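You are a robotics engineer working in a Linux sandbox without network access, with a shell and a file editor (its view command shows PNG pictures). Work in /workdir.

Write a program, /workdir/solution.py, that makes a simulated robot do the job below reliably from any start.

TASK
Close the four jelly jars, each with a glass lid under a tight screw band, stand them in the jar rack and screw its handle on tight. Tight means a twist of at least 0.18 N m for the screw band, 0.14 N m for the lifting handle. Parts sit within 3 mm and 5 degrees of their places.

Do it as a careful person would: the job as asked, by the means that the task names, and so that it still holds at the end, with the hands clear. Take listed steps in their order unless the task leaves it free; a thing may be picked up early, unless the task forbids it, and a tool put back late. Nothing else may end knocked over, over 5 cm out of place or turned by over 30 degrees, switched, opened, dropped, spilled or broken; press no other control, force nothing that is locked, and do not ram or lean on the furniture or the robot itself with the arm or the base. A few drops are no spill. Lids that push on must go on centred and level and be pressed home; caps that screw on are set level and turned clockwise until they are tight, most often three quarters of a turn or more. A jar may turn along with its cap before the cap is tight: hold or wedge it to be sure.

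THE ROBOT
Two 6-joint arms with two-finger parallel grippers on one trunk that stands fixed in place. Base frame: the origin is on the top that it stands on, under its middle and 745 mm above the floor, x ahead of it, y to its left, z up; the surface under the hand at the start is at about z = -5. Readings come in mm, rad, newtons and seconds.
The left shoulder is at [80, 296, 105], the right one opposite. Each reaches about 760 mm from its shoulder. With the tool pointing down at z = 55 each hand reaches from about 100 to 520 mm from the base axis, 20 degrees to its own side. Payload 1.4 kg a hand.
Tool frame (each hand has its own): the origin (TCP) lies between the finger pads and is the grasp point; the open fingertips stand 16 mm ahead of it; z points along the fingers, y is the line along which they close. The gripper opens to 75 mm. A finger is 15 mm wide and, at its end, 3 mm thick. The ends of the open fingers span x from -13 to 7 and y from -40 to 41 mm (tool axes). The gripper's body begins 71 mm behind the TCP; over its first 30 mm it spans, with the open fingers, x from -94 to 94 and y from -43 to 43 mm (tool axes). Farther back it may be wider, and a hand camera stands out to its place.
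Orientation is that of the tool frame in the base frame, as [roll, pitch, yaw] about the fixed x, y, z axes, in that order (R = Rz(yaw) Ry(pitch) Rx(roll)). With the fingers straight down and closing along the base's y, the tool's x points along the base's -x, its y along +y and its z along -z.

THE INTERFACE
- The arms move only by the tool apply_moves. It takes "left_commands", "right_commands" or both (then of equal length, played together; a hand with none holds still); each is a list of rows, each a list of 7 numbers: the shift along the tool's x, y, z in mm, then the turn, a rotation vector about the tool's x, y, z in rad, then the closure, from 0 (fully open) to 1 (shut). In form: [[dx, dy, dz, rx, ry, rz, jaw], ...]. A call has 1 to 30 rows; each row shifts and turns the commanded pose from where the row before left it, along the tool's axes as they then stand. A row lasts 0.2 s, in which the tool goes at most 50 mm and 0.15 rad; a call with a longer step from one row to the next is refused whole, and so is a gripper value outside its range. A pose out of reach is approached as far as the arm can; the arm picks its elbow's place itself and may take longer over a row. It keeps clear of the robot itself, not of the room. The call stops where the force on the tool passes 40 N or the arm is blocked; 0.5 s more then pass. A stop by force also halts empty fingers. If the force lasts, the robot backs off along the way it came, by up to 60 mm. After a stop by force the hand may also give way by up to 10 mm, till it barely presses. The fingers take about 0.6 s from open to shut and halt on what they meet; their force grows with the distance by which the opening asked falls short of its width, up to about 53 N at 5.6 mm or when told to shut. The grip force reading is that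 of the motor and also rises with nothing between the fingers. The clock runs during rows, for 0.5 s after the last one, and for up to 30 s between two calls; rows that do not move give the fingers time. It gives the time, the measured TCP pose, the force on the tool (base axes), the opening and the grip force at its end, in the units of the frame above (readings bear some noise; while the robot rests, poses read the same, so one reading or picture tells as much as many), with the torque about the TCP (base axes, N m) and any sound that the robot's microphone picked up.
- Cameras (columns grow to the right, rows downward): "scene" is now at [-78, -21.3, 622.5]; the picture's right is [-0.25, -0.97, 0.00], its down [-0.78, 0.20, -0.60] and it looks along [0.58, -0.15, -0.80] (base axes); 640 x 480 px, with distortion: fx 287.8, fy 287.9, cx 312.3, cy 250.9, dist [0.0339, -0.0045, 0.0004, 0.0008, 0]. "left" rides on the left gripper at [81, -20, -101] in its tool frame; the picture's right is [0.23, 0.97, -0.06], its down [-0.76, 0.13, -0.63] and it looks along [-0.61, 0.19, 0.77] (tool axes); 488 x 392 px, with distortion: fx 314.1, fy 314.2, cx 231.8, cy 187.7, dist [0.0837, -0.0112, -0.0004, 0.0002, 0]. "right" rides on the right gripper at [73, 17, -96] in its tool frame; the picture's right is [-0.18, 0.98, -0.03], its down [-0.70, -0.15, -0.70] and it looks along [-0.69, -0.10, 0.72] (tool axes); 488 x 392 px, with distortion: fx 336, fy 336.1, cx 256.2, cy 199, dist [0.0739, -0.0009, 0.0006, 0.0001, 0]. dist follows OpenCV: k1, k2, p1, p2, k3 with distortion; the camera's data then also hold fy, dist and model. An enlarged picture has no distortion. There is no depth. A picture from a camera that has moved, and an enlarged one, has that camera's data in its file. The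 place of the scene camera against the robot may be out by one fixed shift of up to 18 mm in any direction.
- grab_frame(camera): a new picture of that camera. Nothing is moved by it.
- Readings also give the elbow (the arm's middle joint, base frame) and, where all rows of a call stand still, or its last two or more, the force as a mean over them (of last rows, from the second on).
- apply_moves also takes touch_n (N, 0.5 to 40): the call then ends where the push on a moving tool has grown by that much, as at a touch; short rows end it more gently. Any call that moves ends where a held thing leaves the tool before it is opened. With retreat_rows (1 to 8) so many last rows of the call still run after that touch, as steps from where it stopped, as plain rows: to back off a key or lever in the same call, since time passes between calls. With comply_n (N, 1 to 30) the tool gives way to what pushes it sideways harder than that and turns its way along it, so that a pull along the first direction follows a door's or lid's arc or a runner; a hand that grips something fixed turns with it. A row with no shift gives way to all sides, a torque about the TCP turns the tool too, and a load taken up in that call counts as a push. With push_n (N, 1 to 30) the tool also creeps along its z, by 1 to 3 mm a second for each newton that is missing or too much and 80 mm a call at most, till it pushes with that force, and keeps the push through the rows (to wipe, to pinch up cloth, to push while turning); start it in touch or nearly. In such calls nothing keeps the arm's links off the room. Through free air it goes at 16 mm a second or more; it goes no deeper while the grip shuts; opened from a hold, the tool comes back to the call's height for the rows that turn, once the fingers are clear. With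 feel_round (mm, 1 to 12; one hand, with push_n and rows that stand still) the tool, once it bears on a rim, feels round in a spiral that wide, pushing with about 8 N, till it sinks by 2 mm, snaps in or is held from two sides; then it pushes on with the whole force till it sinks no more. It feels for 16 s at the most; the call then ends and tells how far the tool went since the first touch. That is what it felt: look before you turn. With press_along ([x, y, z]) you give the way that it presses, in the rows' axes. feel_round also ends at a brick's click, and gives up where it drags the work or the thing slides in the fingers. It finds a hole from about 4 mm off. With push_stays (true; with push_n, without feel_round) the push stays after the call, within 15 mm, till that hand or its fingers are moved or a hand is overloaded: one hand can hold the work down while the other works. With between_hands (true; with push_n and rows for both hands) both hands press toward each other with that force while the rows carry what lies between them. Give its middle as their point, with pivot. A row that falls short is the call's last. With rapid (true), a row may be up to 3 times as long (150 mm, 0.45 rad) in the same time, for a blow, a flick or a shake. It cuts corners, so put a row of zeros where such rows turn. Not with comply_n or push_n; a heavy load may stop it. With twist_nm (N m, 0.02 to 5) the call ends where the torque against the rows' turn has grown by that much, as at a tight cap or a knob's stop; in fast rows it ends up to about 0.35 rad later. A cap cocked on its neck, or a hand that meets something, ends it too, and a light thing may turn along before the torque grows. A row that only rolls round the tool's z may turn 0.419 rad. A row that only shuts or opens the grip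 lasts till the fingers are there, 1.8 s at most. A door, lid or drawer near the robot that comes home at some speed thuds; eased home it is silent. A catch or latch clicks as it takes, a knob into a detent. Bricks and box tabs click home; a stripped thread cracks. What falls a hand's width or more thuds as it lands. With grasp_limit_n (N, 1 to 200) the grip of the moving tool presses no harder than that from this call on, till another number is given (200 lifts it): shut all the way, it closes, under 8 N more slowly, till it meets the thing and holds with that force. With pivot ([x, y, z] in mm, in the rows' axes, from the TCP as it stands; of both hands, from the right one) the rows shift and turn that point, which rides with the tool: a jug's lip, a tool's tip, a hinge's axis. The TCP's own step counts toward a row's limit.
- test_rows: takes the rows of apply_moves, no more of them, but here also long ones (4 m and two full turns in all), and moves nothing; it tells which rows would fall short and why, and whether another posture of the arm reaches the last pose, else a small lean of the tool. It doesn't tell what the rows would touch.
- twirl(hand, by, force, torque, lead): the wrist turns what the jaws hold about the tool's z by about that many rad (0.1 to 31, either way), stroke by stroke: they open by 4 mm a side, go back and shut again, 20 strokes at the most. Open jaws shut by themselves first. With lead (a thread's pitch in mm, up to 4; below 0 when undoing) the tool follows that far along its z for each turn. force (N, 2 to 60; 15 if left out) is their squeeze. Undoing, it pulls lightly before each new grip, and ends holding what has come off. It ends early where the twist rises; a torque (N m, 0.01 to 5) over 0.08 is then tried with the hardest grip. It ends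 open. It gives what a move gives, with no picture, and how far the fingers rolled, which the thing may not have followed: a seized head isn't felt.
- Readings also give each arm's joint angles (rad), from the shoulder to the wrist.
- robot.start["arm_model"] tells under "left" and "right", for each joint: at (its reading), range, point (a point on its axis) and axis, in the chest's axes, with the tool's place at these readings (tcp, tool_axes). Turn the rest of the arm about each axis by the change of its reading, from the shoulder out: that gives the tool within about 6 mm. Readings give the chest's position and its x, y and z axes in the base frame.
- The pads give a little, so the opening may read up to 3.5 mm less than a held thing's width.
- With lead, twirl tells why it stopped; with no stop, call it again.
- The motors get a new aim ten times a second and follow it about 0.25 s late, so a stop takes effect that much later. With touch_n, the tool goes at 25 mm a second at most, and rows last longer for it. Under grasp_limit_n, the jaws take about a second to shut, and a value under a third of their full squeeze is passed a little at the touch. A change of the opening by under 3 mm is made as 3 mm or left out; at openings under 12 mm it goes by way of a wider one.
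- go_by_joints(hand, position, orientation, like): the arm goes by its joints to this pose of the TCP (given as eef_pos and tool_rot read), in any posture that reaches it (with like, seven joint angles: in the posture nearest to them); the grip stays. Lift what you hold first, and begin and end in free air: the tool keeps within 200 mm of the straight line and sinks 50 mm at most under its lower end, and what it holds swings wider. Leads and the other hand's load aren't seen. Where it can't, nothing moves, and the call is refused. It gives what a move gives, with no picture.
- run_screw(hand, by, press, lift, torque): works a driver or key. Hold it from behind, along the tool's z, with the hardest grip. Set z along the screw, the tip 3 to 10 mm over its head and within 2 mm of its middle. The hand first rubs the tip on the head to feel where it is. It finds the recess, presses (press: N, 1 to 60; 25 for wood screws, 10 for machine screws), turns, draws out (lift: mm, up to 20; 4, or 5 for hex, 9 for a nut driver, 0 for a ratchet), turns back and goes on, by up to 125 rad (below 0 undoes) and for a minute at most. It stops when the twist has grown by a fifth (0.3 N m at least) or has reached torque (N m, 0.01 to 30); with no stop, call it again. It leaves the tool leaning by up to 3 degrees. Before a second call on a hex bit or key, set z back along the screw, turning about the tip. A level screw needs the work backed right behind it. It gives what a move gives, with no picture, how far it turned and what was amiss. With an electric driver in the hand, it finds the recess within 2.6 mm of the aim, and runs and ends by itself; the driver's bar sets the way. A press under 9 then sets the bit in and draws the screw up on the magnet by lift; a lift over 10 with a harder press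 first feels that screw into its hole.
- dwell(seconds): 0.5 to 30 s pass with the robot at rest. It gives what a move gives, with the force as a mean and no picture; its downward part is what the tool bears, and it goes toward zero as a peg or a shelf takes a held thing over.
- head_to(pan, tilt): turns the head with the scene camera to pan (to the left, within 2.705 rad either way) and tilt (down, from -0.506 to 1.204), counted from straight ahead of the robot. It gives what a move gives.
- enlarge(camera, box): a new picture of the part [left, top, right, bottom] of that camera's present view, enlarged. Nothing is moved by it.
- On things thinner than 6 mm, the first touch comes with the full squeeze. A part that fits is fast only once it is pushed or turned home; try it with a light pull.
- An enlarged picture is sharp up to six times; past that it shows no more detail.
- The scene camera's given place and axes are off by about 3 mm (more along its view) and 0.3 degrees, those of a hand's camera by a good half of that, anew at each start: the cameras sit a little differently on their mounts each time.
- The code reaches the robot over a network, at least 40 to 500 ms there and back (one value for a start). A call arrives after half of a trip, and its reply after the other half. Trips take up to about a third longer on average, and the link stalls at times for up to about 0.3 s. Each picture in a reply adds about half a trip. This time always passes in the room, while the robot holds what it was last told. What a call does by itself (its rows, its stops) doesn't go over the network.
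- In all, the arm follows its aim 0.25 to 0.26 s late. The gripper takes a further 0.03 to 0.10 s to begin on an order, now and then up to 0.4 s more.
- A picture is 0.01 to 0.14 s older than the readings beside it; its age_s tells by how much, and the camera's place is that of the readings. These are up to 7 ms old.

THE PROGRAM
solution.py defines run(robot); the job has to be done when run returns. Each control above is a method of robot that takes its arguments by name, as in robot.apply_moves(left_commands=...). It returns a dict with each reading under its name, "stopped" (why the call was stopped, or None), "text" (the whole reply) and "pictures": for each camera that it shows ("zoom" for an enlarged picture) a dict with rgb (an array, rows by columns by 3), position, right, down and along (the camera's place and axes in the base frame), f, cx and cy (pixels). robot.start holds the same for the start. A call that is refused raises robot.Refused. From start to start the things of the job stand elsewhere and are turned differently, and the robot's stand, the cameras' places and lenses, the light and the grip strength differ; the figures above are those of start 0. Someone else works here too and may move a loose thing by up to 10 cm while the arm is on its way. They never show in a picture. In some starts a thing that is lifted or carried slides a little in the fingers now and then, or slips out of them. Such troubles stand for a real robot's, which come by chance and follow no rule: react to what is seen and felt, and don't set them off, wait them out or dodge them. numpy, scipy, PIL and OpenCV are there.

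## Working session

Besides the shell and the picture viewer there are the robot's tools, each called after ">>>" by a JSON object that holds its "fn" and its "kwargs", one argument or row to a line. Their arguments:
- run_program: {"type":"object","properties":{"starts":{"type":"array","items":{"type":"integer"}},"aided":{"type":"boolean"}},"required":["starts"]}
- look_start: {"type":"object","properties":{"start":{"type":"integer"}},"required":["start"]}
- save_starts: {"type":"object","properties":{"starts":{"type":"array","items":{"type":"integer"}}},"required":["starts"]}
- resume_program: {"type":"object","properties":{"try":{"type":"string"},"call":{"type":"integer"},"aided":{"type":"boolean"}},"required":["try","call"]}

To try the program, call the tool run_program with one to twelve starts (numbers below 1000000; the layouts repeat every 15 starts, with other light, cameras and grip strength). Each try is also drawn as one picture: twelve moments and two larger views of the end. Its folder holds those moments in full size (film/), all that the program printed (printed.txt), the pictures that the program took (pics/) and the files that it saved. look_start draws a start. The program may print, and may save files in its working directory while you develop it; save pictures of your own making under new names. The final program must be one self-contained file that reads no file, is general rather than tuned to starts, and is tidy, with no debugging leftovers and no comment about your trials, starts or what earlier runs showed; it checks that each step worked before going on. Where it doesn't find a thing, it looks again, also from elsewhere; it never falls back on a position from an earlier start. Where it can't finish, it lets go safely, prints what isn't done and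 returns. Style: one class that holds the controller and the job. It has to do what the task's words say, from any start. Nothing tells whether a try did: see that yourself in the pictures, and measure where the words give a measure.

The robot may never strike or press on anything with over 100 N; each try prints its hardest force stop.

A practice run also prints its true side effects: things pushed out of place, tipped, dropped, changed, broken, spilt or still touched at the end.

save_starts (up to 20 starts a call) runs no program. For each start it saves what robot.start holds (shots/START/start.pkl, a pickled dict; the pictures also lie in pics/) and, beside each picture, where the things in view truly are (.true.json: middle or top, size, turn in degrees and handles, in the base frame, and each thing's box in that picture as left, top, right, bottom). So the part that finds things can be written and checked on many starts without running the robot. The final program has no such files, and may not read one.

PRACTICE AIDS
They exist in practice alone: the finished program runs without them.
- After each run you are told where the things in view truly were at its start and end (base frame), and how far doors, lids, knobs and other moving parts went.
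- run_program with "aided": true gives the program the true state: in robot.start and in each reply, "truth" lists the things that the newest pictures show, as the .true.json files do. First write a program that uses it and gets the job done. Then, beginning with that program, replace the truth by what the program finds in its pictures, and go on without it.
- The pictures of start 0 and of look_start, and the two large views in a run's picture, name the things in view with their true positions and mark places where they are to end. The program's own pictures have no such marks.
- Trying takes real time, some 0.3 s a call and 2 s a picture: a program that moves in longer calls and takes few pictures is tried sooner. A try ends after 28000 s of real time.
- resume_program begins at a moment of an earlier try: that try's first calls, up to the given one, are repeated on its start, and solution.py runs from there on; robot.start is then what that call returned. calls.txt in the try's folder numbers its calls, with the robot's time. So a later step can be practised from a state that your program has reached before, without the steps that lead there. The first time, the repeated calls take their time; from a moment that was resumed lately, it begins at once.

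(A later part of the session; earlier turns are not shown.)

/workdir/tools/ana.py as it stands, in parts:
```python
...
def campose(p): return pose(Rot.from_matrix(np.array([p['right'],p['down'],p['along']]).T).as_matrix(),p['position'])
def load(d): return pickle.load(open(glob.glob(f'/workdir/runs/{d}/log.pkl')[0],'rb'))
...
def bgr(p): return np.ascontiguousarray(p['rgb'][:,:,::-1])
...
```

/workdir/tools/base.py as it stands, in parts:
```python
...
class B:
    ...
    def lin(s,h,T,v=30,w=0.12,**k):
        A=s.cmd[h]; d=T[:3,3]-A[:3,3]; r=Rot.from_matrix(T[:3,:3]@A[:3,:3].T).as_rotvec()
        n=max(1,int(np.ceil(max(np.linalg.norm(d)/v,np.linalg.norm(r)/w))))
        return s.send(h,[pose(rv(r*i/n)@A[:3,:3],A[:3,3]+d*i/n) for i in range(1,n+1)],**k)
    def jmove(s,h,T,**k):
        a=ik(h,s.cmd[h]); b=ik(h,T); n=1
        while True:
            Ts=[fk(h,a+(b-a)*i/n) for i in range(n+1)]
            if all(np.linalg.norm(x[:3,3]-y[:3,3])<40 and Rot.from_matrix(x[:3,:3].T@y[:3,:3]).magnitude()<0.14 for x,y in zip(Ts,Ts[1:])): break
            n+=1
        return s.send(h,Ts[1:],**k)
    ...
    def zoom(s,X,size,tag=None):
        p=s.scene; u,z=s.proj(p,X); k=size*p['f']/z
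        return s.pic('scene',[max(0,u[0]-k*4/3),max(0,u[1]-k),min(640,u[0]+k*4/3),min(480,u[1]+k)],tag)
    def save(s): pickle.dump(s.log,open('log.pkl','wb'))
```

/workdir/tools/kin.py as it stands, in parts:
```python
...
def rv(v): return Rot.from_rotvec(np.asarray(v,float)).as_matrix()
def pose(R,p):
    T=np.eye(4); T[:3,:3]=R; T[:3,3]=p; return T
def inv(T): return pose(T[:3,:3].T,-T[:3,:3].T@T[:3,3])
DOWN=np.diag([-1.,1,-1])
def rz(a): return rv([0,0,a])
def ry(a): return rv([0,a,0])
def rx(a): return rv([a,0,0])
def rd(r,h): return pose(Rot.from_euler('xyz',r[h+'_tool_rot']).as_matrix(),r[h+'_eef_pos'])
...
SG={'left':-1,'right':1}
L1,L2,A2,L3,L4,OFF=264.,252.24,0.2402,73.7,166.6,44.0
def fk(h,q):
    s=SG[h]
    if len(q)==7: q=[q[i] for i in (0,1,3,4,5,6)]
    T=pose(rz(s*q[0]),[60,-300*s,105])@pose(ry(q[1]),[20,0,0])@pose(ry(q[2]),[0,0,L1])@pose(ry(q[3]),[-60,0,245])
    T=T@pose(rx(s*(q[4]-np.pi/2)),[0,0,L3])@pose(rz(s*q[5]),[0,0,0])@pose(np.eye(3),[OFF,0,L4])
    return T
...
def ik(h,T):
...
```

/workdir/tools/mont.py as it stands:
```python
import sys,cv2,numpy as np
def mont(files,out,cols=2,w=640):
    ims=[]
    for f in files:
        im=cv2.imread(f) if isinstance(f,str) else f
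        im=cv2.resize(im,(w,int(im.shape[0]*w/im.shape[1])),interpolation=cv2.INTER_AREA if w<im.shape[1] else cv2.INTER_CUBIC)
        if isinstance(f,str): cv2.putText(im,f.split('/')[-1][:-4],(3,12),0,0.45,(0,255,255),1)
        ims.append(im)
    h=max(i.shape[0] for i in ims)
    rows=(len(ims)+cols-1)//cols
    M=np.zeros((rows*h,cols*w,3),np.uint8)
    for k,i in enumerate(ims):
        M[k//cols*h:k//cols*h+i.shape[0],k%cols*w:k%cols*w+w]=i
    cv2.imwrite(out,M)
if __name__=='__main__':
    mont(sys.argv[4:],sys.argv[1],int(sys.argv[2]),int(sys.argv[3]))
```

View /workdir/tmp/a.png

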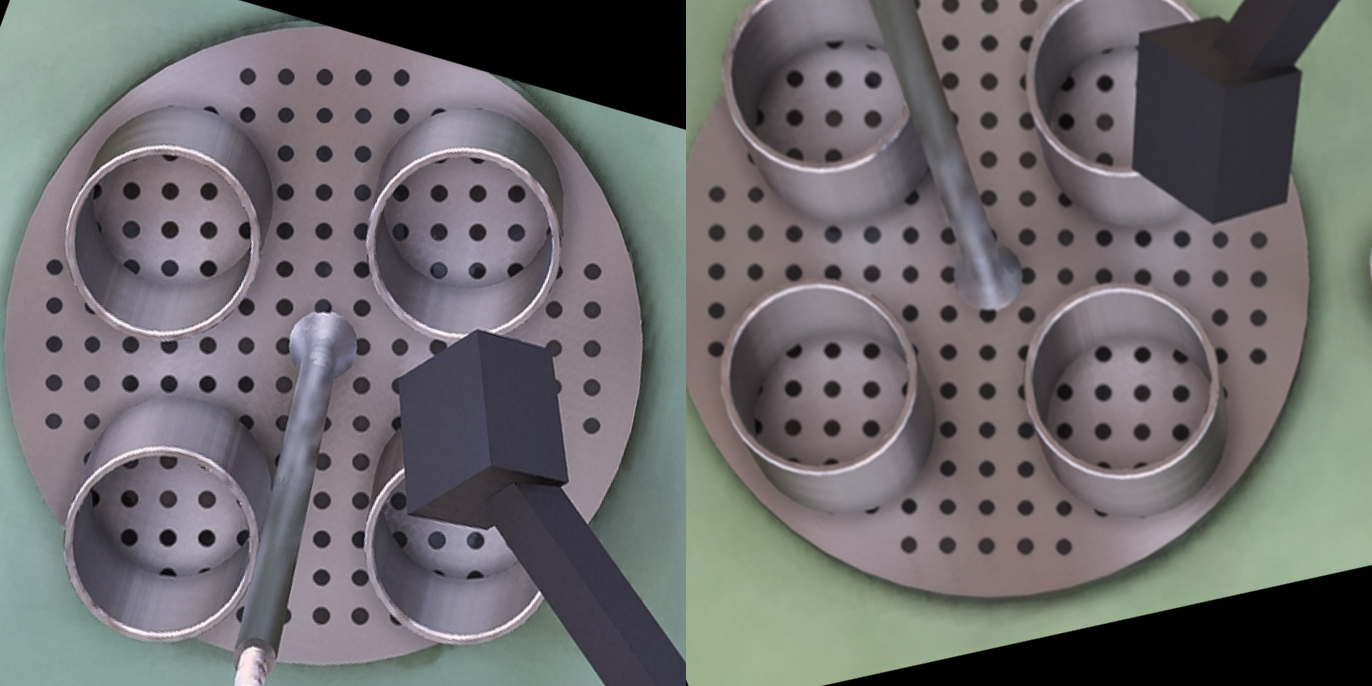

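```bash
cd /workdir; cat > tools/lat.py <<'EOF'
from ana import *
from scipy.spatial import cKDTree
PITCH=13.25
def fproj(p,X,C):
    c=(X-C[:3,3])@C[:3,:3]; z=np.maximum(c[...,2],1e-3); x=c[...,0]/z; y=c[...,1]/z
    k1,k2,p1,p2,_=p.get('dist',np.zeros(5)); r=np.minimum(x*x+y*y,3); s=1+k1*r+k2*r*r
    return np.stack([p['cx']+p['f']*(x*s+2*p1*x*y+p2*(r+2*x*x)),p['cy']+p.get('fy',p['f'])*(y*s+p1*(r+2*y*y)+2*p2*x*y)],-1)
def holes(p,C,c,z,half=170,res=.5):
    g=np.arange(-half,half,res); X,Y=np.meshgrid(g+c[0],g+c[1])
    u=fproj(p,np.dstack([X,Y,0*X+z]),C).astype(np.float32)
    im=np.log(cv2.remap(p['rgb'].mean(2).astype(np.float32),u[...,0],u[...,1],cv2.INTER_LINEAR,borderMode=cv2.BORDER_REPLICATE)+8)
    k=np.arange(-11,12)*res; t=np.clip(np.hypot(*np.meshgrid(k,k))-2.5,0,1).astype(np.float32)
    s=np.pad(cv2.matchTemplate(im,t,cv2.TM_CCOEFF_NORMED),11); a=np.pad(cv2.matchTemplate(im,t,cv2.TM_CCOEFF),11)/((t-t.mean())**2).sum()
    i,j=np.nonzero((s==cv2.dilate(s,np.ones((11,11))))&(s>.72)&(a>.2))
    dx=.5*(s[i,j-1]-s[i,j+1])/(s[i,j-1]+s[i,j+1]-2*s[i,j]); dy=.5*(s[i-1,j]-s[i+1,j])/(s[i-1,j]+s[i+1,j]-2*s[i,j])
    return np.c_[X[i,j]+dx*res,Y[i,j]+dy*res]
def lattice(P):
    if len(P)<12: return None
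    tr=cKDTree(P); pr=np.array(list(tr.query_pairs(PITCH*1.2))); d=P[pr[:,0]]-P[pr[:,1]]
    a=np.angle(np.exp(4j*np.arctan2(d[:,1],d[:,0])).sum())/4; m=np.median(np.hypot(*d.T))
    best=None
    for s in np.argsort([-len(x) for x in tr.query_ball_point(P,2.3*PITCH)])[:4]:
        G=(P-P[s])@rz(a)[:2,:2]/m
        for R in (2.3,3.5,5,7,10,15,15):
            ok=(np.abs(G-G.round()).max(1)<(.25 if R<10 else .12))&(np.hypot(*G.T)<R)
            if ok.sum()<5: break
            if R<4 or ok.sum()<12: G=np.c_[P,np.ones(len(P))]@np.linalg.lstsq(np.c_[P,np.ones(len(P))][ok],G[ok].round(),rcond=None)[0]
            else: G=cv2.perspectiveTransform(P[None],cv2.findHomography(P[ok],G[ok].round())[0])[0]
        if best is None or ok.sum()>len(best[0]): best=(P[ok],G[ok].round())
    P,G=best
    sc=[]
    for o in [(i,j) for i in range(-8,9) for j in range(-8,9)]:
        H=G+o; r=np.hypot(*(np.abs(H)*PITCH-50.9).T); n=(H**2).sum(1)
        sc.append((((n>53)|(n<1)|((r>27.5)&(r<34))).sum(),o))
    sc.sort()
    return P,G+sc[0][1],sc[0][0],sc[1][0]
def rackpose(p,C,c,z,yaw=None):
    r=lattice(holes(p,C,c,z))
    if r is None: return None
    P,G,b0,b1=r
    x=(np.c_[P,0*P[:,0]+z]-C[:3,3])@C[:3,:3]; x=x[:,:2]/x[:,2:]
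    O=np.c_[G*PITCH,0*G[:,0]]
    _,r,t=cv2.solvePnP(O,x,np.eye(3),None,flags=cv2.SOLVEPNP_IPPE); r,t=cv2.solvePnPRefineLM(O,x,np.eye(3),None,r,t)
    T=pose(rv(r.ravel()),t.ravel()); e=O@T[:3,:3].T+T[:3,3]; e=(e[:,:2]/e[:,2:]-x)*p['f']
    if yaw is not None:
        W=C@T; k=np.round((yaw-np.arctan2(W[1,0],W[0,0]))/(np.pi/2)); T=T@pose(rz(k*np.pi/2),[0,0,0])
    return T,len(P),np.sqrt((e**2).mean()),b0,b1
EOF
cat > tmp/c1.py <<'EOF'
import sys; sys.path.insert(0,'tools')
from lat import *
out={}
for d in ('005_start4','005_start7','005_start12'):
    L=load(d); t=[t for t in L[0]['r']['truth'] if 'rack' in t['name']][0]
    z=t['foot_top_z'][0]+4; W=pose(rz(np.radians(t['yaw'])),[*t['centre'][:2],z]); out[d]=[]
    for k,e in enumerate(L):
        C=campose(e['pic']); r=rackpose(e['pic'],C,t['centre'],z,np.radians(t['yaw']))
        if r is None: print('none'); continue
        r=rackpose(e['pic'],W@inv(r[0]),t['centre'],z,np.radians(t['yaw']))
        if r is None: print('none'); continue
        Ct=W@inv(r[0]); h=e['cam']
        if h=='scene': print(d,'scene',r[1:],Ct[:3,3]-C[:3,3],np.degrees(Rot.from_matrix(Ct[:3,:3]@C[:3,:3].T).as_rotvec())); continue
        T=rd(e['last'],h); M=inv(T)@C; Tt=Ct@inv(M)
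        if k<14 : print(k,r[1],round(r[2],2),r[3],r[4],ik(h,T),Tt[:3,3]-T[:3,3],np.degrees(Rot.from_matrix(Tt[:3,:3]@T[:3,:3].T).as_rotvec()),M[:3,3])
        out[d].append((h,T,Tt,M,r[1:],e['last']))
pickle.dump(out,open('tmp/cal.pkl','wb'))
EOF
python3 tmp/c1.py
```

```text
005_start4 scene (99, np.float64(0.34502374605701513), np.int64(4), np.int64(8)) [ 7.02  2.89 -9.15] [-0.12  0.1   0.38]
1 97 0.22 2 11 [ 0.33 -0.52  2.09  1.13  1.61 -0.31] [ -2.31  -4.77 -12.09] [ 0.01  3.65 -2.78] [ 76.09  14.84 -94.12]
2 122 0.17 2 16 [ 0.37 -0.01  1.54  1.48  1.5   1.87] [ 3.11 -9.75 -9.16] [-1.8   3.48 -3.16] [ 75.74  15.07 -93.95]
3 85 0.19 1 10 [ 0.64 -0.49  2.1   1.26  1.95 -0.2 ] [  0.22 -10.11  -9.67] [-1.14  2.2  -2.84] [ 76.    14.92 -94.07]
4 95 0.24 1 9 [ 0.25 -0.74  2.21  1.32  1.62 -1.8 ] [ -3.46  -8.07 -14.4 ] [ 0.17  3.68 -2.79] [ 75.82  14.88 -94.1 ]
5 113 0.23 2 8 [ 0.11 -0.19  1.68  1.39  1.49  0.19] [-1.17 -0.7  -7.13] [ 0.18  3.77 -2.88] [ 76.15  14.87 -93.79]
6 112 0.21 4 11 [ 0.31 -0.52  2.11  1.07  1.61  1.28] [  3.63  -7.29 -12.25] [ 0.01  3.62 -2.89] [ 76.53  14.96 -94.24]
7 114 0.2 4 13 [-0.31 -0.47  1.99  1.49  1.13  0.43] [ 3.6   3.26 -4.88] [ 1.81  4.54 -2.82] [ 76.    14.99 -94.15]
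8 102 0.23 2 7 [ 0.77 -0.77  2.22  0.97  1.84  1.55] [  7.   -10.43 -16.12] [-0.99  3.29 -1.98] [ 75.99  14.69 -93.89]
9 91 0.2 2 10 [-0.05 -0.51  2.12  1.11  1.38 -1.13] [ -3.76   0.59 -13.73] [ 1.61  4.26 -2.66] [ 75.86  14.87 -94.08]
10 88 0.21 1 8 [-0.05 -0.51  2.11  1.12  1.39 -1.14] [ -3.6    0.85 -13.69] [ 1.55  4.28 -2.65] [ 76.03  14.53 -94.26]
11 88 0.18 1 8 [-0.05 -0.51  2.12  1.12  1.38 -1.14] [ -3.66  -0.13 -13.67] [ 1.66  4.22 -2.87] [ 76.19  15.01 -94.12]
12 137 0.19 3 19 [-0.01 -0.28  1.91  1.22  1.26  1.38] [ 3.59 -2.93 -9.11] [ 0.69  4.59 -2.79] [ 76.03  14.75 -94.11]
13 102 0.16 4 6 [ 0.5  -0.52  2.    1.31  1.46  0.72] [ 1.85 -7.79 -9.92] [-1.27  3.75 -3.19] [ 75.94  14.81 -94.35]
005_start7 scene (108, np.float64(0.30443356011065065), np.int64(3), np.int64(9)) [-11.69  -8.22 -10.08] [-0.61  0.04  0.32]
1 107 0.24 3 13 [ 0.42  0.2   1.38  1.43  1.9  -1.07] [5.42 4.6  0.3 ] [ 5.6   2.76 -0.61] [ 80.26 -14.62 -99.32]
2 100 0.31 3 8 [ 0.34 -0.53  2.09  1.13  1.61 -0.3 ] [ 1.78  7.57 -9.69] [5.4  3.13 0.47] [ 80.59 -14.41 -99.38]
3 110 0.21 3 15 [ 0.37 -0.01  1.53  1.49  1.49  1.87] [  0.43   8.75 -11.9 ] [ 5.18  3.31 -0.54] [ 80.22 -14.41 -99.52]
4 91 0.29 1 8 [ 0.65 -0.49  2.1   1.27  1.95 -0.2 ] [ 7.34 11.66 -1.93] [6.31 1.71 0.02] [ 80.34 -14.03 -99.44]
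5 98 0.31 2 10 [ 0.16 -0.5   2.02  1.41  1.54  1.41] [ -2.21   4.69 -12.17] [ 4.6   4.17 -0.46] [ 80.08 -14.22 -99.47]
6 116 0.29 3 17 [ 0.6  -0.44  2.09  0.98  1.95 -1.31] [ 6.38  7.67 -7.83] [5.81 1.87 0.77] [ 80.67 -14.38 -99.41]
7 107 0.31 1 13 [ 0.23 -0.75  2.22  1.32  1.61 -1.82] [  1.56   3.51 -10.58] [4.55 3.19 0.15] [ 79.99 -15.24 -99.16]
8 112 0.31 4 9 [ 0.11 -0.19  1.69  1.39  1.49  0.18] [-1.93  4.14 -7.64] [ 4.6   4.28 -0.2 ] [ 80.36 -14.77 -99.3 ]
9 105 0.31 2 9 [ 0.32 -0.53  2.11  1.07  1.61  1.29] [  1.17   7.14 -17.08] [5.18 3.78 0.58] [ 80.53 -14.57 -99.19]
10 104 0.32 2 9 [ 0.32 -0.53  2.12  1.06  1.62  1.3 ] [  1.31   7.1  -17.05] [5.21 3.75 0.55] [ 80.34 -14.42 -99.49]
11 107 0.3 2 10 [ 0.31 -0.53  2.12  1.06  1.61  1.28] [  1.45   7.65 -16.85] [5.11 3.8  0.78] [ 80.41 -15.09 -99.71]
12 66 0.34 2 3 [0.64 0.17 1.49 1.47 2.04 1.43] [ 6.04 11.11 -2.55] [ 6.12  2.22 -0.77] [ 80.14 -14.7  -99.71]
13 113 0.29 5 10 [-0.3  -0.47  1.99  1.49  1.13  0.43] [ -3.53  -4.79 -10.78] [ 2.54  5.32 -0.55] [ 80.76 -14.05 -99.2 ]
005_start12 scene (115, np.float64(0.27139350487346015), np.int64(3), np.int64(14)) [ -5.64  -2.68 -13.6 ] [ 0.03 -0.1   0.15]
1 112 0.24 5 11 [ 0.44  0.21  1.38  1.43  1.9  -1.05] [-4.3  -1.17  1.23] [-0.36 -3.09  2.11] [ 77.04 -11.95 -94.36]
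2 83 0.2 1 3 [ 0.34 -0.53  2.09  1.13  1.61 -0.3 ] [-15.74   1.13   0.48] [-0.39 -2.31  2.24] [ 76.97 -11.9  -94.76]
3 102 0.21 2 14 [ 0.37 -0.01  1.54  1.48  1.49  1.88] [ 0.71 -1.08 -0.45] [ 0.45 -2.39  2.21] [ 77.19 -12.07 -94.27]
4 91 0.2 2 6 [ 0.66 -0.49  2.1   1.27  1.95 -0.19] [-3.26 -3.94 -0.53] [-1.11 -2.95  2.23] [ 76.51 -12.21 -94.43]
5 75 0.16 3 8 [ 0.18 -0.76  2.32  0.93  1.94 -1.33] [-7.11  0.21  2.96] [-0.75 -2.84  2.18] [ 77.   -11.88 -94.19]
6 110 0.22 4 6 [ 0.12 -0.19  1.69  1.39  1.49  0.2 ] [-2.26 -1.41 -0.63] [ 0.75 -2.17  2.33] [ 76.34 -12.81 -94.21]
7 114 0.25 4 15 [ 0.32 -0.53  2.12  1.06  1.62  1.29] [-0.62 -2.23  2.1 ] [-0.36 -2.09  2.42] [ 77.11 -12.06 -94.29]
8 94 0.24 4 13 [-0.07  0.25  1.42  1.39  1.54 -1.69] [-3.69  2.02  1.19] [ 1.07 -2.06  2.03] [ 77.05 -12.19 -94.53]
9 88 0.27 2 4 [0.64 0.17 1.49 1.47 2.03 1.43] [ -3.04 -18.37  -1.18] [-0.57 -3.16  1.81] [ 76.57 -12.19 -95.06]
10 90 0.25 3 4 [0.64 0.17 1.48 1.47 2.04 1.44] [ -3.11 -18.7   -0.77] [-0.61 -3.24  1.79] [ 76.98 -11.99 -94.69]
11 88 0.25 3 4 [0.64 0.17 1.49 1.47 2.03 1.44] [ -3.39 -18.98  -0.77] [-0.64 -3.21  1.77] [ 76.85 -12.07 -94.41]
12 104 0.2 3 7 [-0.3  -0.46  1.98  1.48  1.13  0.43] [-3.04  1.91 -2.89] [ 1.46 -1.    2.09] [ 77.9  -11.69 -93.99]
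13 97 0.21 2 7 [-0.05 -0.52  2.12  1.12  1.38 -1.12] [-4.29  2.29  0.58] [ 0.31 -1.88  2.51] [ 76.78 -12.05 -94.44]
```

```bash
cd /workdir; python3 - <<'EOF'
s=open('tools/lat.py').read()
s=s.replace("def lattice(P):","def lattice(P,green):")
s=s.replace("""    sc=[]
""","""    sc=[]; Hm=cv2.findHomography(G,P)[0]; a=np.linspace(0,2*np.pi,60,endpoint=False); ring=np.c_[np.cos(a),np.sin(a)]/PITCH
""")
s=s.replace("sc.append((((n>53)|(n<1)|((r>27.5)&(r<34))).sum(),o))","""gi,go=[green(cv2.perspectiveTransform((ring*k-o)[None],Hm)[0]) for k in (106,115)]
        sc.append((round(3*((n>53)|(n<1)).sum()-np.clip((go-gi)/.1,0,1).sum()),o))""")
s=s.replace("    r=lattice(holes(p,C,c,z))","""    f=np.log(cv2.GaussianBlur(p['rgb'].astype(np.float32),(0,0),1)+8); gr=f[...,1]-f[...,0]*.6-f[...,2]*.4
    def green(Q):
        u=fproj(p,np.c_[Q,0*Q[:,0]+z],C).astype(np.float32)
        return cv2.remap(gr,u[None,:,0],u[None,:,1],cv2.INTER_LINEAR,borderMode=cv2.BORDER_REPLICATE)[0]
    r=lattice(holes(p,C,c,z),green)""")
open('tools/lat.py','w').write(s)
EOF
sed -i 's/if k<14 : print.*/print(r[3],r[4],end=" | ")/' tmp/c1.py; python3 tmp/c1.py
cat > tmp/c2.py <<'EOF'
import sys; sys.path.insert(0,'tools')
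from lat import *
D=pickle.load(open('tmp/cal.pkl','rb'))
def frames(h,q):
    s=SG[h]; F=[pose(rz(s*q[0]),[60,-300*s,105])]
    for A in (pose(ry(q[1]),[20,0,0]),pose(ry(q[2]),[0,0,L1]),pose(ry(q[3]),[-60,0,245]),pose(rx(s*(q[4]-np.pi/2)),[0,0,L3]),pose(rz(s*q[5]),[0,0,0])): F.append(F[-1]@A)
    return F
def grav(h,q):
    F=frames(h,q); s=SG[h]; ax=[F[0][:3,2]*s,F[1][:3,1],F[2][:3,1],F[3][:3,1],F[4][:3,0]*s,F[5][:3,2]*s]
    ms=[(1,1.47,[0,0,130]),(2,.98,[-54,0,122]),(3,.47,[0,0,55]),(4,.4,[0,0,0]),(5,.8,[15,0,80])]
    return np.array([sum(ax[j]@np.cross((F[i]@np.r_[c,1])[:3]-F[j][:3,3],[0,0,-9.81e-3*m]) for i,m,c in ms if i>=j) for j in range(6)])
for d,L in D.items():
    h=L[0][0]; M=pose(Rot.from_matrix([e[3][:3,:3] for e in L]).mean().as_matrix(),np.mean([e[3][:3,3] for e in L],0))
    for src in ('cam','eef'):
      Q=[ik(h,e[1]@e[3]@inv(M)) if src=='cam' else ik(h,e[1]) for e in L]; Gv=[grav(h,q) for q in Q]; Ct=[e[2]@e[3] for e in L]
      c=np.mean([T[:3,3] for T in Ct],0); t=[t for t in load(d)[0]['r']['truth'] if 'rack' in t['name']][0]; c=np.r_[t['centre'][:2],t['foot_top_z'][0]+4]
      for name,use in (('off',(0,0,0)),('grav',(1,0,0)),('gain',(0,1,0)),('grav+gain',(1,1,0)),('grav+sign',(1,0,1)),('all',(1,1,1))):
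        if src=='eef' and name!='all': continue
        sig=np.r_[[3]*6,[2]*3,[.3]*3,.4,.4,1,.4,1,np.array([1,1,1,3,3,3])*use[0]+1e-6,[2*use[1]+1e-6]*6,[.5*use[2]+1e-6]*6]
        def res(x,raw=False):
            x=x*sig; out=[]
            for q,g,C in zip(Q,Gv,Ct):
                P=fk(h,q+np.radians(x[:6]+x[17:23]*g+x[23:29]*(q-[0,0,1.6,1.3,1.57,0])+x[29:35]*np.tanh(g/.05)))@M@pose(rv(np.radians(x[9:12])),x[6:9])
                R=rz(np.radians(x[15])); p=R@(C[:3,3]-c)*(1+x[16]/100)+c+x[12:15]
                out.append(np.r_[P[:3,3]-p,np.degrees(Rot.from_matrix(P[:3,:3]@(R@C[:3,:3]).T).as_rotvec())])
            out=np.array(out)
            return out if raw else np.r_[(out/[.4,.4,.4,.1,.1,.1]).ravel(),x/sig]
        r=least_squares(res,np.zeros(35),loss='soft_l1'); x=r.x*sig
        print(d,src,name,'rms',np.sqrt((res(r.x,1)**2).mean(0)),'off',x[:6])
        if name in('all','grav') and src=='cam': print('    cam',x[6:12],'rack',x[12:17],'\n    g',x[17:23],'gain',x[23:29],'sgn',x[29:])
EOF
python3 tmp/c2.py
```

```text
005_start4 scene (99, np.float64(0.34502374605701513), -46, -2) [ 7.02  2.89 -9.15] [-0.12  0.1   0.38]
-49 -2 | -56 6 | -43 -5 | -45 -3 | -41 -18 | -37 -3 | -49 -2 | -45 -4 | -48 1 | -48 -2 | -48 -2 | -53 7 | -41 0 | -52 1 | -47 -5 | -49 1 | -42 -6 | -51 -3 | -48 -7 | -47 -3 | -47 -3 | -47 -3 | -47 -3 | -50 -2 | -54 7 | -52 1 | -48 -3 | -47 -2 | -49 -9 | -38 -17 | -49 -2 | -48 -3 | -48 -3 | -39 -7 | -49 0 | -53 0 | -37 -5 | -50 -3 | -50 0 | -49 -7 | -48 -4 | -50 2 | -50 3 | -50 3 | 005_start7 scene (108, np.float64(0.30443356011065065), -51, -1) [-11.69  -8.22 -10.08] [-0.61  0.04  0.32]
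-47 0 | -41 -2 | -54 -1 | -44 -3 | -28 -7 | -50 5 | -48 -1 | -39 -19 | -36 -2 | -36 -1 | -36 -1 | -33 -17 | -50 -8 | -47 -8 | -50 1 | -46 6 | -49 2 | -35 -15 | -50 -3 | -37 -20 | -38 -19 | -37 -19 | -50 2 | -39 -14 | -33 -21 | -48 -3 | -26 -13 | -48 -5 | -29 -16 | -50 3 | -40 -10 | -40 -13 | -40 -13 | -52 -3 | -32 -21 | -47 -5 | -29 -3 | -44 -8 | -35 -23 | -51 -2 | -36 -14 | -37 -5 | -37 -5 | -37 -5 | 005_start12 scene (115, np.float64(0.27139350487346015), -54, 6) [ -5.64  -2.68 -13.6 ] [ 0.03 -0.1   0.15]
-40 -7 | -34 -18 | -52 -1 | -47 -3 | -39 -2 | -38 -13 | -50 1 | -47 0 | -36 -18 | -34 -16 | -36 -15 | -47 -7 | -39 -3 | -51 7 | -48 -1 | -38 -1 | -48 -2 | -34 -19 | -50 -2 | -36 -5 | -36 -5 | -35 -1 | -45 0 | -33 -19 | -51 4 | -45 -7 | -50 -4 | -34 -16 | -42 -9 | -36 -14 | -36 -15 | -36 -14 | -36 -17 | -38 5 | -49 -4 | -41 2 | -49 -2 | -50 -2 | -49 -4 | -48 -5 | -38 -1 | -42 -11 | -43 -12 | -42 -12 | 005_start4 cam off rms [0.67 0.44 0.68 0.18 0.17 0.15] off [-0.36 -0.22  0.24  3.75  0.26  3.41]
005_start4 cam grav rms [0.69 0.42 0.65 0.16 0.15 0.15] off [-0.38 -0.21 -0.74  3.8   0.24  3.41]
    cam [ 1.39  0.22  0.38 -0.26  0.06  0.02] rack [-13.44  -0.08   7.92  -0.79  -0.2 ] 
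    g [-0.    0.01  0.17 -0.09 -0.54  1.36] gain [-0.  0.  0.  0. -0.  0.] sgn [ 0.  0. -0.  0.  0. -0.]
005_start4 cam gain rms [0.74 0.41 0.65 0.16 0.15 0.16] off [-0.46 -0.02  0.2   3.58  0.24  3.38]
005_start4 cam grav+gain rms [0.7  0.43 0.65 0.16 0.14 0.15] off [-0.47 -0.2  -0.8   3.96  0.24  3.4 ]
005_start4 cam grav+sign rms [0.65 0.41 0.61 0.15 0.12 0.14] off [-0.37 -0.36  0.24  3.12  0.25  3.39]
005_start4 cam all rms [0.66 0.43 0.62 0.15 0.12 0.14] off [-0.51 -1.13  0.89  2.79  0.24  3.39]
    cam [ 1.29 -0.39  0.16 -0.19  0.05  0.01] rack [-12.37  -0.08   4.2   -0.85   0.26] 
    g [ 0.    0.17 -0.06  0.18 -0.35  1.95] gain [ 0.15 -1.07  0.39  0.33  0.72  0.03] sgn [-0.    0.14  0.02  0.37  0.18  0.  ]
005_start4 eef all rms [0.59 0.38 0.61 0.15 0.13 0.11] off [-0.59 -1.06  0.52  2.84  0.22  3.38]
005_start7 cam off rms [0.53 0.58 0.44 0.14 0.22 0.12] off [ 2.19 -0.3  -0.52  5.5   3.64 -0.94]
005_start7 cam grav rms [0.58 0.54 0.49 0.15 0.2  0.12] off [ 2.2  -0.55 -0.2   5.09  3.64 -0.91]
    cam [ 0.35  1.54 -0.35  0.04  0.41  0.2 ] rack [-21.53   0.24   9.65  -2.01  -0.27] 
    g [-0.    0.04  0.03  0.15  0.17  0.48] gain [-0.  0.  0. -0. -0. -0.] sgn [ 0.  0.  0. -0.  0. -0.]
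005_start7 cam gain rms [0.58 0.54 0.49 0.14 0.21 0.12] off [ 2.14 -0.15 -0.34  5.23  3.64 -0.91]
005_start7 cam grav+gain rms [0.58 0.53 0.51 0.14 0.21 0.12] off [ 2.11 -1.08  0.38  4.59  3.64 -0.91]
005_start7 cam grav+sign rms [0.55 0.55 0.44 0.13 0.18 0.12] off [ 2.21 -0.71  1.1   4.52  3.63 -0.89]
005_start7 cam all rms [0.59 0.52 0.44 0.11 0.18 0.12] off [ 2.05 -2.54  3.15  3.18  3.63 -0.92]
    cam [ 0.43  0.65 -1.59 -0.01  0.4   0.19] rack [-19.29   0.24   0.8   -1.88   0.92] 
    g [-0.    0.39 -0.38  0.9  -0.72  2.51] gain [ 0.02 -2.28  0.93  1.47 -0.28 -0.01] sgn [-0.    0.3   0.06  0.26  0.08 -0.18]
005_start7 eef all rms [0.59 0.61 0.52 0.12 0.21 0.12] off [ 2.04 -2.69  2.77  3.29  3.62 -0.9 ]
005_start12 cam off rms [0.46 0.39 0.46 0.12 0.14 0.1 ] off [ 0.43 -0.3  -0.06 -1.74  1.36  1.94]
005_start12 cam grav rms [0.47 0.39 0.45 0.12 0.14 0.1 ] off [ 0.44 -0.34 -0.16 -1.89  1.36  1.94]
    cam [-0.13 -0.19 -1.33 -0.16  0.05  0.03] rack [ 8.6  -0.01  3.16 -0.43  0.06] 
    g [0.   0.01 0.04 0.14 0.06 1.09] gain [-0.  0.  0.  0. -0. -0.] sgn [ 0.  0. -0.  0.  0. -0.]
005_start12 cam gain rms [0.46 0.39 0.45 0.12 0.13 0.1 ] off [ 0.47 -0.51  0.07 -1.64  1.36  1.96]
005_start12 cam grav+gain rms [0.47 0.4  0.44 0.12 0.13 0.1 ] off [ 0.46 -0.25 -0.5  -1.74  1.35  1.94]
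005_start12 cam grav+sign rms [0.41 0.37 0.42 0.09 0.08 0.09] off [ 0.44 -0.68  0.39 -2.09  1.37  1.95]
005_start12 cam all rms [0.4  0.38 0.41 0.09 0.08 0.09] off [ 0.44 -0.99  0.46 -2.21  1.35  1.94]
    cam [-0.13  0.27 -1.42 -0.09  0.07  0.05] rack [ 7.48 -0.01  3.01 -0.46 -0.23] 
    g [ 0.    0.02  0.02  0.25  0.6  -2.09] gain [ 0.05 -0.26 -0.32 -0.03  0.55 -0.02] sgn [-0.    0.35  0.01  0.    0.08  0.18]
005_start12 eef all rms [0.43 0.41 0.38 0.1  0.09 0.14] off [ 0.43 -1.37  1.21 -2.48  1.38  1.93]
```

```bash
cd /workdir; sed -n '1,11p' tmp/c2.py > tmp/c3.py; cat >> tmp/c3.py <<'EOF'
def fk2(h,q,t):
    s=SG[h]
    T=pose(rz(s*q[0]),t[0]+[60,-300*s,105])
    for A in (pose(ry(q[1]),t[1]+[20,0,0]),pose(ry(q[2]),t[2]+[0,0,L1]),pose(ry(q[3]),t[3]+[-60,0,245]),pose(rx(s*(q[4]-np.pi/2)),t[4]+[0,0,L3]),pose(np.eye(3),t[5]),pose(rz(s*q[5]),[0,0,0]),pose(np.eye(3),t[6]+[OFF,0,L4])): T=T@A
    return T
for d,L in D.items():
    h=L[0][0]; M=pose(Rot.from_matrix([e[3][:3,:3] for e in L]).mean().as_matrix(),np.mean([e[3][:3,3] for e in L],0))
    Q=[ik(h,e[1]) for e in L]; Gv=[grav(h,q) for q in Q]; Ct=[e[2]@e[3] for e in L]
    t=[t for t in load(d)[0]['r']['truth'] if 'rack' in t['name']][0]; c=np.r_[t['centre'][:2],t['foot_top_z'][0]+4]
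    for k in [(0,),(1,),(3,),(4,),(5,),(4,5,6),(0,1,2,3,4,5,6)]:
        ts=np.zeros((7,3))+1e-6; ts[list(k)]=15
        sig=np.r_[[3]*6,[2]*3,[.3]*3,.3,.3,1,.3,1,[.3]*6,ts.ravel()]
        def res(x,raw=False):
            x=x*sig; out=[]
            for q,g,C in zip(Q,Gv,Ct):
                P=fk2(h,q+np.radians(x[:6]+x[17:23]*np.tanh(g/.05)),x[23:].reshape(7,3))@M@pose(rv(np.radians(x[9:12])),x[6:9])
                R=rz(np.radians(x[15])); p=R@(C[:3,3]-c)*(1+x[16]/100)+c+x[12:15]
                out.append(np.r_[P[:3,3]-p,np.degrees(Rot.from_matrix(P[:3,:3]@(R@C[:3,:3]).T).as_rotvec())])
            out=np.array(out)
            return out if raw else np.r_[(out/[.4,.4,.4,.1,.1,.1]).ravel(),x/sig]
        r=least_squares(res,np.zeros(len(sig)),max_nfev=6); x=r.x*sig
        print(d,k,'cost %.0f'%r.cost,'rms',np.sqrt((res(r.x,1)**2).mean(0)),'off',x[:6],'scale %.2f'%x[16],x[23:].reshape(7,3)[list(k)].ravel().round(0))
EOF
python3 tmp/c3.py
```

```text
005_start4 (0,) cost 269 rms [0.6  0.4  0.62 0.17 0.14 0.12] off [ 0.38 -0.52  0.54  3.26  0.26  3.4 ] scale -0.35 [16. -3. -8.]
005_start4 (1,) cost 472 rms [0.82 0.71 0.81 0.17 0.13 0.12] off [-1.39 -0.38 -1.73  5.07  0.24  3.31] scale 2.04 [ 9.  1. -8.]
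005_start4 (3,) cost 545 rms [0.92 0.67 0.87 0.18 0.13 0.12] off [-1.41 -0.84  1.12  2.64  0.24  3.3 ] scale 2.20 [-11.   1.   7.]
005_start4 (4,) cost 693 rms [0.74 0.59 1.3  0.18 0.13 0.12] off [-1.42 -0.34  0.02  3.42  0.24  3.28] scale 1.15 [-5.  1. -2.]
005_start4 (5,) cost 680 rms [0.74 0.59 1.23 0.18 0.13 0.12] off [-1.52 -0.33 -0.24  3.58  0.23  3.24] scale 1.30 [-5.  2.  3.]
005_start4 (4, 5, 6) cost 665 rms [0.74 0.6  1.23 0.18 0.13 0.12] off [-1.49 -0.37  0.06  3.41  0.24  3.19] scale 1.16 [-3. -0. -3. -3.  2.  2.  1.  2.  2.]
005_start4 (0, 1, 2, 3, 4, 5, 6) cost 220 rms [0.47 0.39 0.44 0.18 0.13 0.12] off [0.26 0.26 0.88 2.13 0.24 3.23] scale -1.25 [18. -4. -5.  3.  0. -5. -3.  0. -4. -6.  0. -6.  0.  0. -2.  0.  2. -0. -2.  1. -0.]
005_start7 (0,) cost 304 rms [0.57 0.62 0.5  0.13 0.2  0.13] off [ 0.17 -0.52 -0.48  5.31  3.6  -0.87] scale -0.27 [ 19. -10. -12.]
005_start7 (1,) cost 1205 rms [1.47 1.47 0.93 0.13 0.21 0.13] off [ 0.79 -0.31 -3.63  7.75  3.61 -0.98] scale 2.32 [ 13.  -1. -13.]
005_start7 (3,) cost 1386 rms [1.7  1.5  1.1  0.14 0.21 0.13] off [ 0.78 -0.8   0.98  3.51  3.59 -0.96] scale 2.50 [-17.  -1.  10.]
005_start7 (4,) cost 1633 rms [1.18 1.76 1.96 0.13 0.2  0.13] off [ 0.56 -0.69  0.26  4.33  3.61 -0.96] scale 1.20 [-12.  -2.  -9.]
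005_start7 (5,) cost 1754 rms [1.42 1.66 2.01 0.13 0.2  0.13] off [ 0.71 -0.59 -0.71  4.96  3.6  -0.97] scale 1.35 [-10.  -2.   6.]
005_start7 (4, 5, 6) cost 1556 rms [1.09 1.7  1.8  0.13 0.19 0.13] off [ 0.51 -0.69  0.3   4.31  3.6  -0.95] scale 0.99 [-6. -1. -9. -6. -2.  5.  0.  0.  5.]
005_start7 (0, 1, 2, 3, 4, 5, 6) cost 267 rms [0.43 0.64 0.44 0.13 0.19 0.13] off [ 0.06  0.37  1.09  2.75  3.59 -0.95] scale -1.75 [ 24. -10.  -6.  -0.  -0.  -6.  -4.  -0.  -3.  -8.  -0.  -6.   0.  -0.   0.   0.  -1.  -1.  -3.   1.  -1.]
005_start12 (0,) cost 162 rms [0.44 0.4  0.38 0.11 0.1  0.14] off [ 0.   -0.56 -0.11 -1.85  1.4   1.93] scale -0.02 [-9. -2. -4.]
005_start12 (1,) cost 292 rms [0.73 0.57 0.48 0.11 0.1  0.14] off [ 0.61 -0.62  1.21 -2.99  1.4   1.91] scale -1.23 [-5. -0. -3.]
005_start12 (3,) cost 300 rms [0.77 0.55 0.49 0.11 0.11 0.14] off [ 0.62 -0.49 -0.36 -1.57  1.4   1.92] scale -1.43 [ 8. -0. -4.]
005_start12 (4,) cost 341 rms [0.53 0.5  0.81 0.11 0.1  0.15] off [ 0.58 -0.45  0.27 -2.34  1.38  1.89] scale -0.94 [ 5. -0.  3.]
005_start12 (5,) cost 360 rms [0.56 0.49 0.82 0.11 0.1  0.14] off [ 0.55 -0.44  0.59 -2.62  1.39  1.89] scale -0.96 [ 5. -1. -2.]
005_start12 (4, 5, 6) cost 338 rms [0.53 0.5  0.81 0.11 0.1  0.15] off [ 0.56 -0.44  0.26 -2.35  1.38  1.87] scale -0.93 [ 3.  0.  3.  3. -0. -2. -0. -0. -2.]
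005_start12 (0, 1, 2, 3, 4, 5, 6) cost 158 rms [0.41 0.39 0.37 0.1  0.1  0.14] off [-0.03 -0.61 -0.68 -1.26  1.39  1.89] scale -1.26 [-5. -3. -2. -1. -0. -2.  0. -0. -3.  4. -0. -2.  0. -0.  0.  0. -0. -1. -1. -0. -1.]
```

```bash
cd /workdir
cat > tmp/e3.py <<'EOF'
OFFS=np.radians([0.38,-0.52,0.54,3.26,0.26,3.4]); SH=np.array([16,-3,-8.])
def tc(T):
    q=ik('right',pose(T[:3,:3],T[:3,3]-SH))
    return None if q is None or not ok(q-OFFS) else fk('right',q-OFFS)
def run(robot):
    b=B(robot); b.scene=robot.start['pictures']['scene']; h='right'
    P=np.array([300,0,200.])
    b.lin('left',pose(rz(.6)@ry(-.3)@DOWN,[300,480,190]))
    b.lin(h,pose(ry(-.4)@DOWN,[400,-300,210]))
    b.jmove(h,pose(rz(-.7)@ry(-.4)@DOWN,[300,-500,210]))
    b.zoom([352,-196,40],110,'rack')
    Z=P+[0,0,50]
    b.zoom(Z,170,'bg')
    for tilt,side,yaw in [(.5,0,0),(.5,0,-.9),(.5,0,-1.8),(.5,0,.9),(.5,0,1.8),(1.,0,1.8),(1.,0,.9),(1.,0,0),(1.,0,-.9),(1.,0,-1.8),(1.5,0,-1.8),(1.5,0,-1.2),(1.5,0,-.6),(1.5,0,0),(1.5,0,.6),(1.5,0,1.2),(1.5,.6,1.8),(1.5,.6,.9),(1.5,.6,0),(1.5,.6,-.9),(1.2,-.6,-.9),(1.2,-.6,0),(1.2,-.6,.9)]:
        R=rz(.9)@ry(-tilt)@DOWN@rx(side)@rz(yaw)
        T=tc(pose(R,Z+[0,0,20]+R@[0,0,80]))
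        if T is None: print('no',tilt,side,yaw); continue
        b.jmove(h,T); b.zoom(Z,170,'g')
    b.save()
EOF
cat tools/kin.py tools/base.py tmp/e3.py > solution.py
```

```text
(no output)
```

>>> {"fn": "run_program", "kwargs": {
  "starts": [4],
  "aided": true
}}

```text
start 4: the program ran to its end; ended at 56 s after 51 calls; force stops 0; side effects: none; picture: runs/006_start4/film.png
truly, at the start (base frame, mm): jar rack middle [352.0, -196.0, 64.0], turned 81.0 degrees; quince jelly jar middle [167.0, 6.0, 40.0], turned 95.0 degrees; quince jelly jar middle [255.0, 80.0, 40.0], turned -70.0 degrees; glass lid middle [405.0, -698.0, 6.0], turned 39.0 degrees; quince jelly jar middle [194.0, 138.0, 40.0], turned 60.0 degrees; glass lid middle [197.0, -525.0, 6.0], turned -144.0 degrees; quince jelly jar middle [379.0, 42.0, 40.0], turned -95.0 degrees; screw band middle [267.0, -675.0, 9.0], turned -45.0 degrees; screw band middle [400.0, -504.0, 9.0], turned 6.0 degrees; screw band middle [423.0, -416.0, 9.0], turned -167.0 degrees; screw band middle [171.0, -607.0, 9.0], turned -3.0 degrees; lifting handle middle [313.0, 178.0, 9.0], turned -77.0 degrees; water bath pot middle [634.0, 276.0, 90.0], turned -112.0 degrees; leaflet middle [671.0, -186.0, 131.0], turned -82.0 degrees; copper preserving pan middle [682.0, -627.0, 52.0], turned -54.0 degrees
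truly, at the end (base frame, mm): jar rack middle [352.0, -196.0, 64.0], turned 81.0 degrees; quince jelly jar middle [167.0, 6.0, 40.0], turned 95.0 degrees; quince jelly jar middle [255.0, 80.0, 40.0], turned -70.0 degrees; quince jelly jar middle [194.0, 138.0, 40.0], turned 60.0 degrees; glass lid middle [197.0, -525.0, 6.0], turned -144.0 degrees; quince jelly jar middle [379.0, 42.0, 40.0], turned -95.0 degrees; glass lid middle [245.0, -423.0, 6.0], turned -113.0 degrees; screw band middle [267.0, -675.0, 9.0], turned -45.0 degrees; screw band middle [400.0, -504.0, 9.0], turned 6.0 degrees; screw band middle [423.0, -416.0, 9.0], turned -167.0 degrees; screw band middle [171.0, -607.0, 9.0], turned -3.0 degrees; lifting handle middle [313.0, 178.0, 9.0], turned -77.0 degrees; water bath pot middle [634.0, 276.0, 90.0], turned -112.0 degrees
```

```bash
cd /workdir; python3 - <<'EOF'
import sys; sys.path.insert(0,'tools')
from ana import *
L=load('006_start4'); print(len(L))
mont([bgr(L[i]['pic']) for i in (2,4,6,9,12,14,15,17,19)],'tmp/a.png',3,480)
EOF
```

```text
25
```

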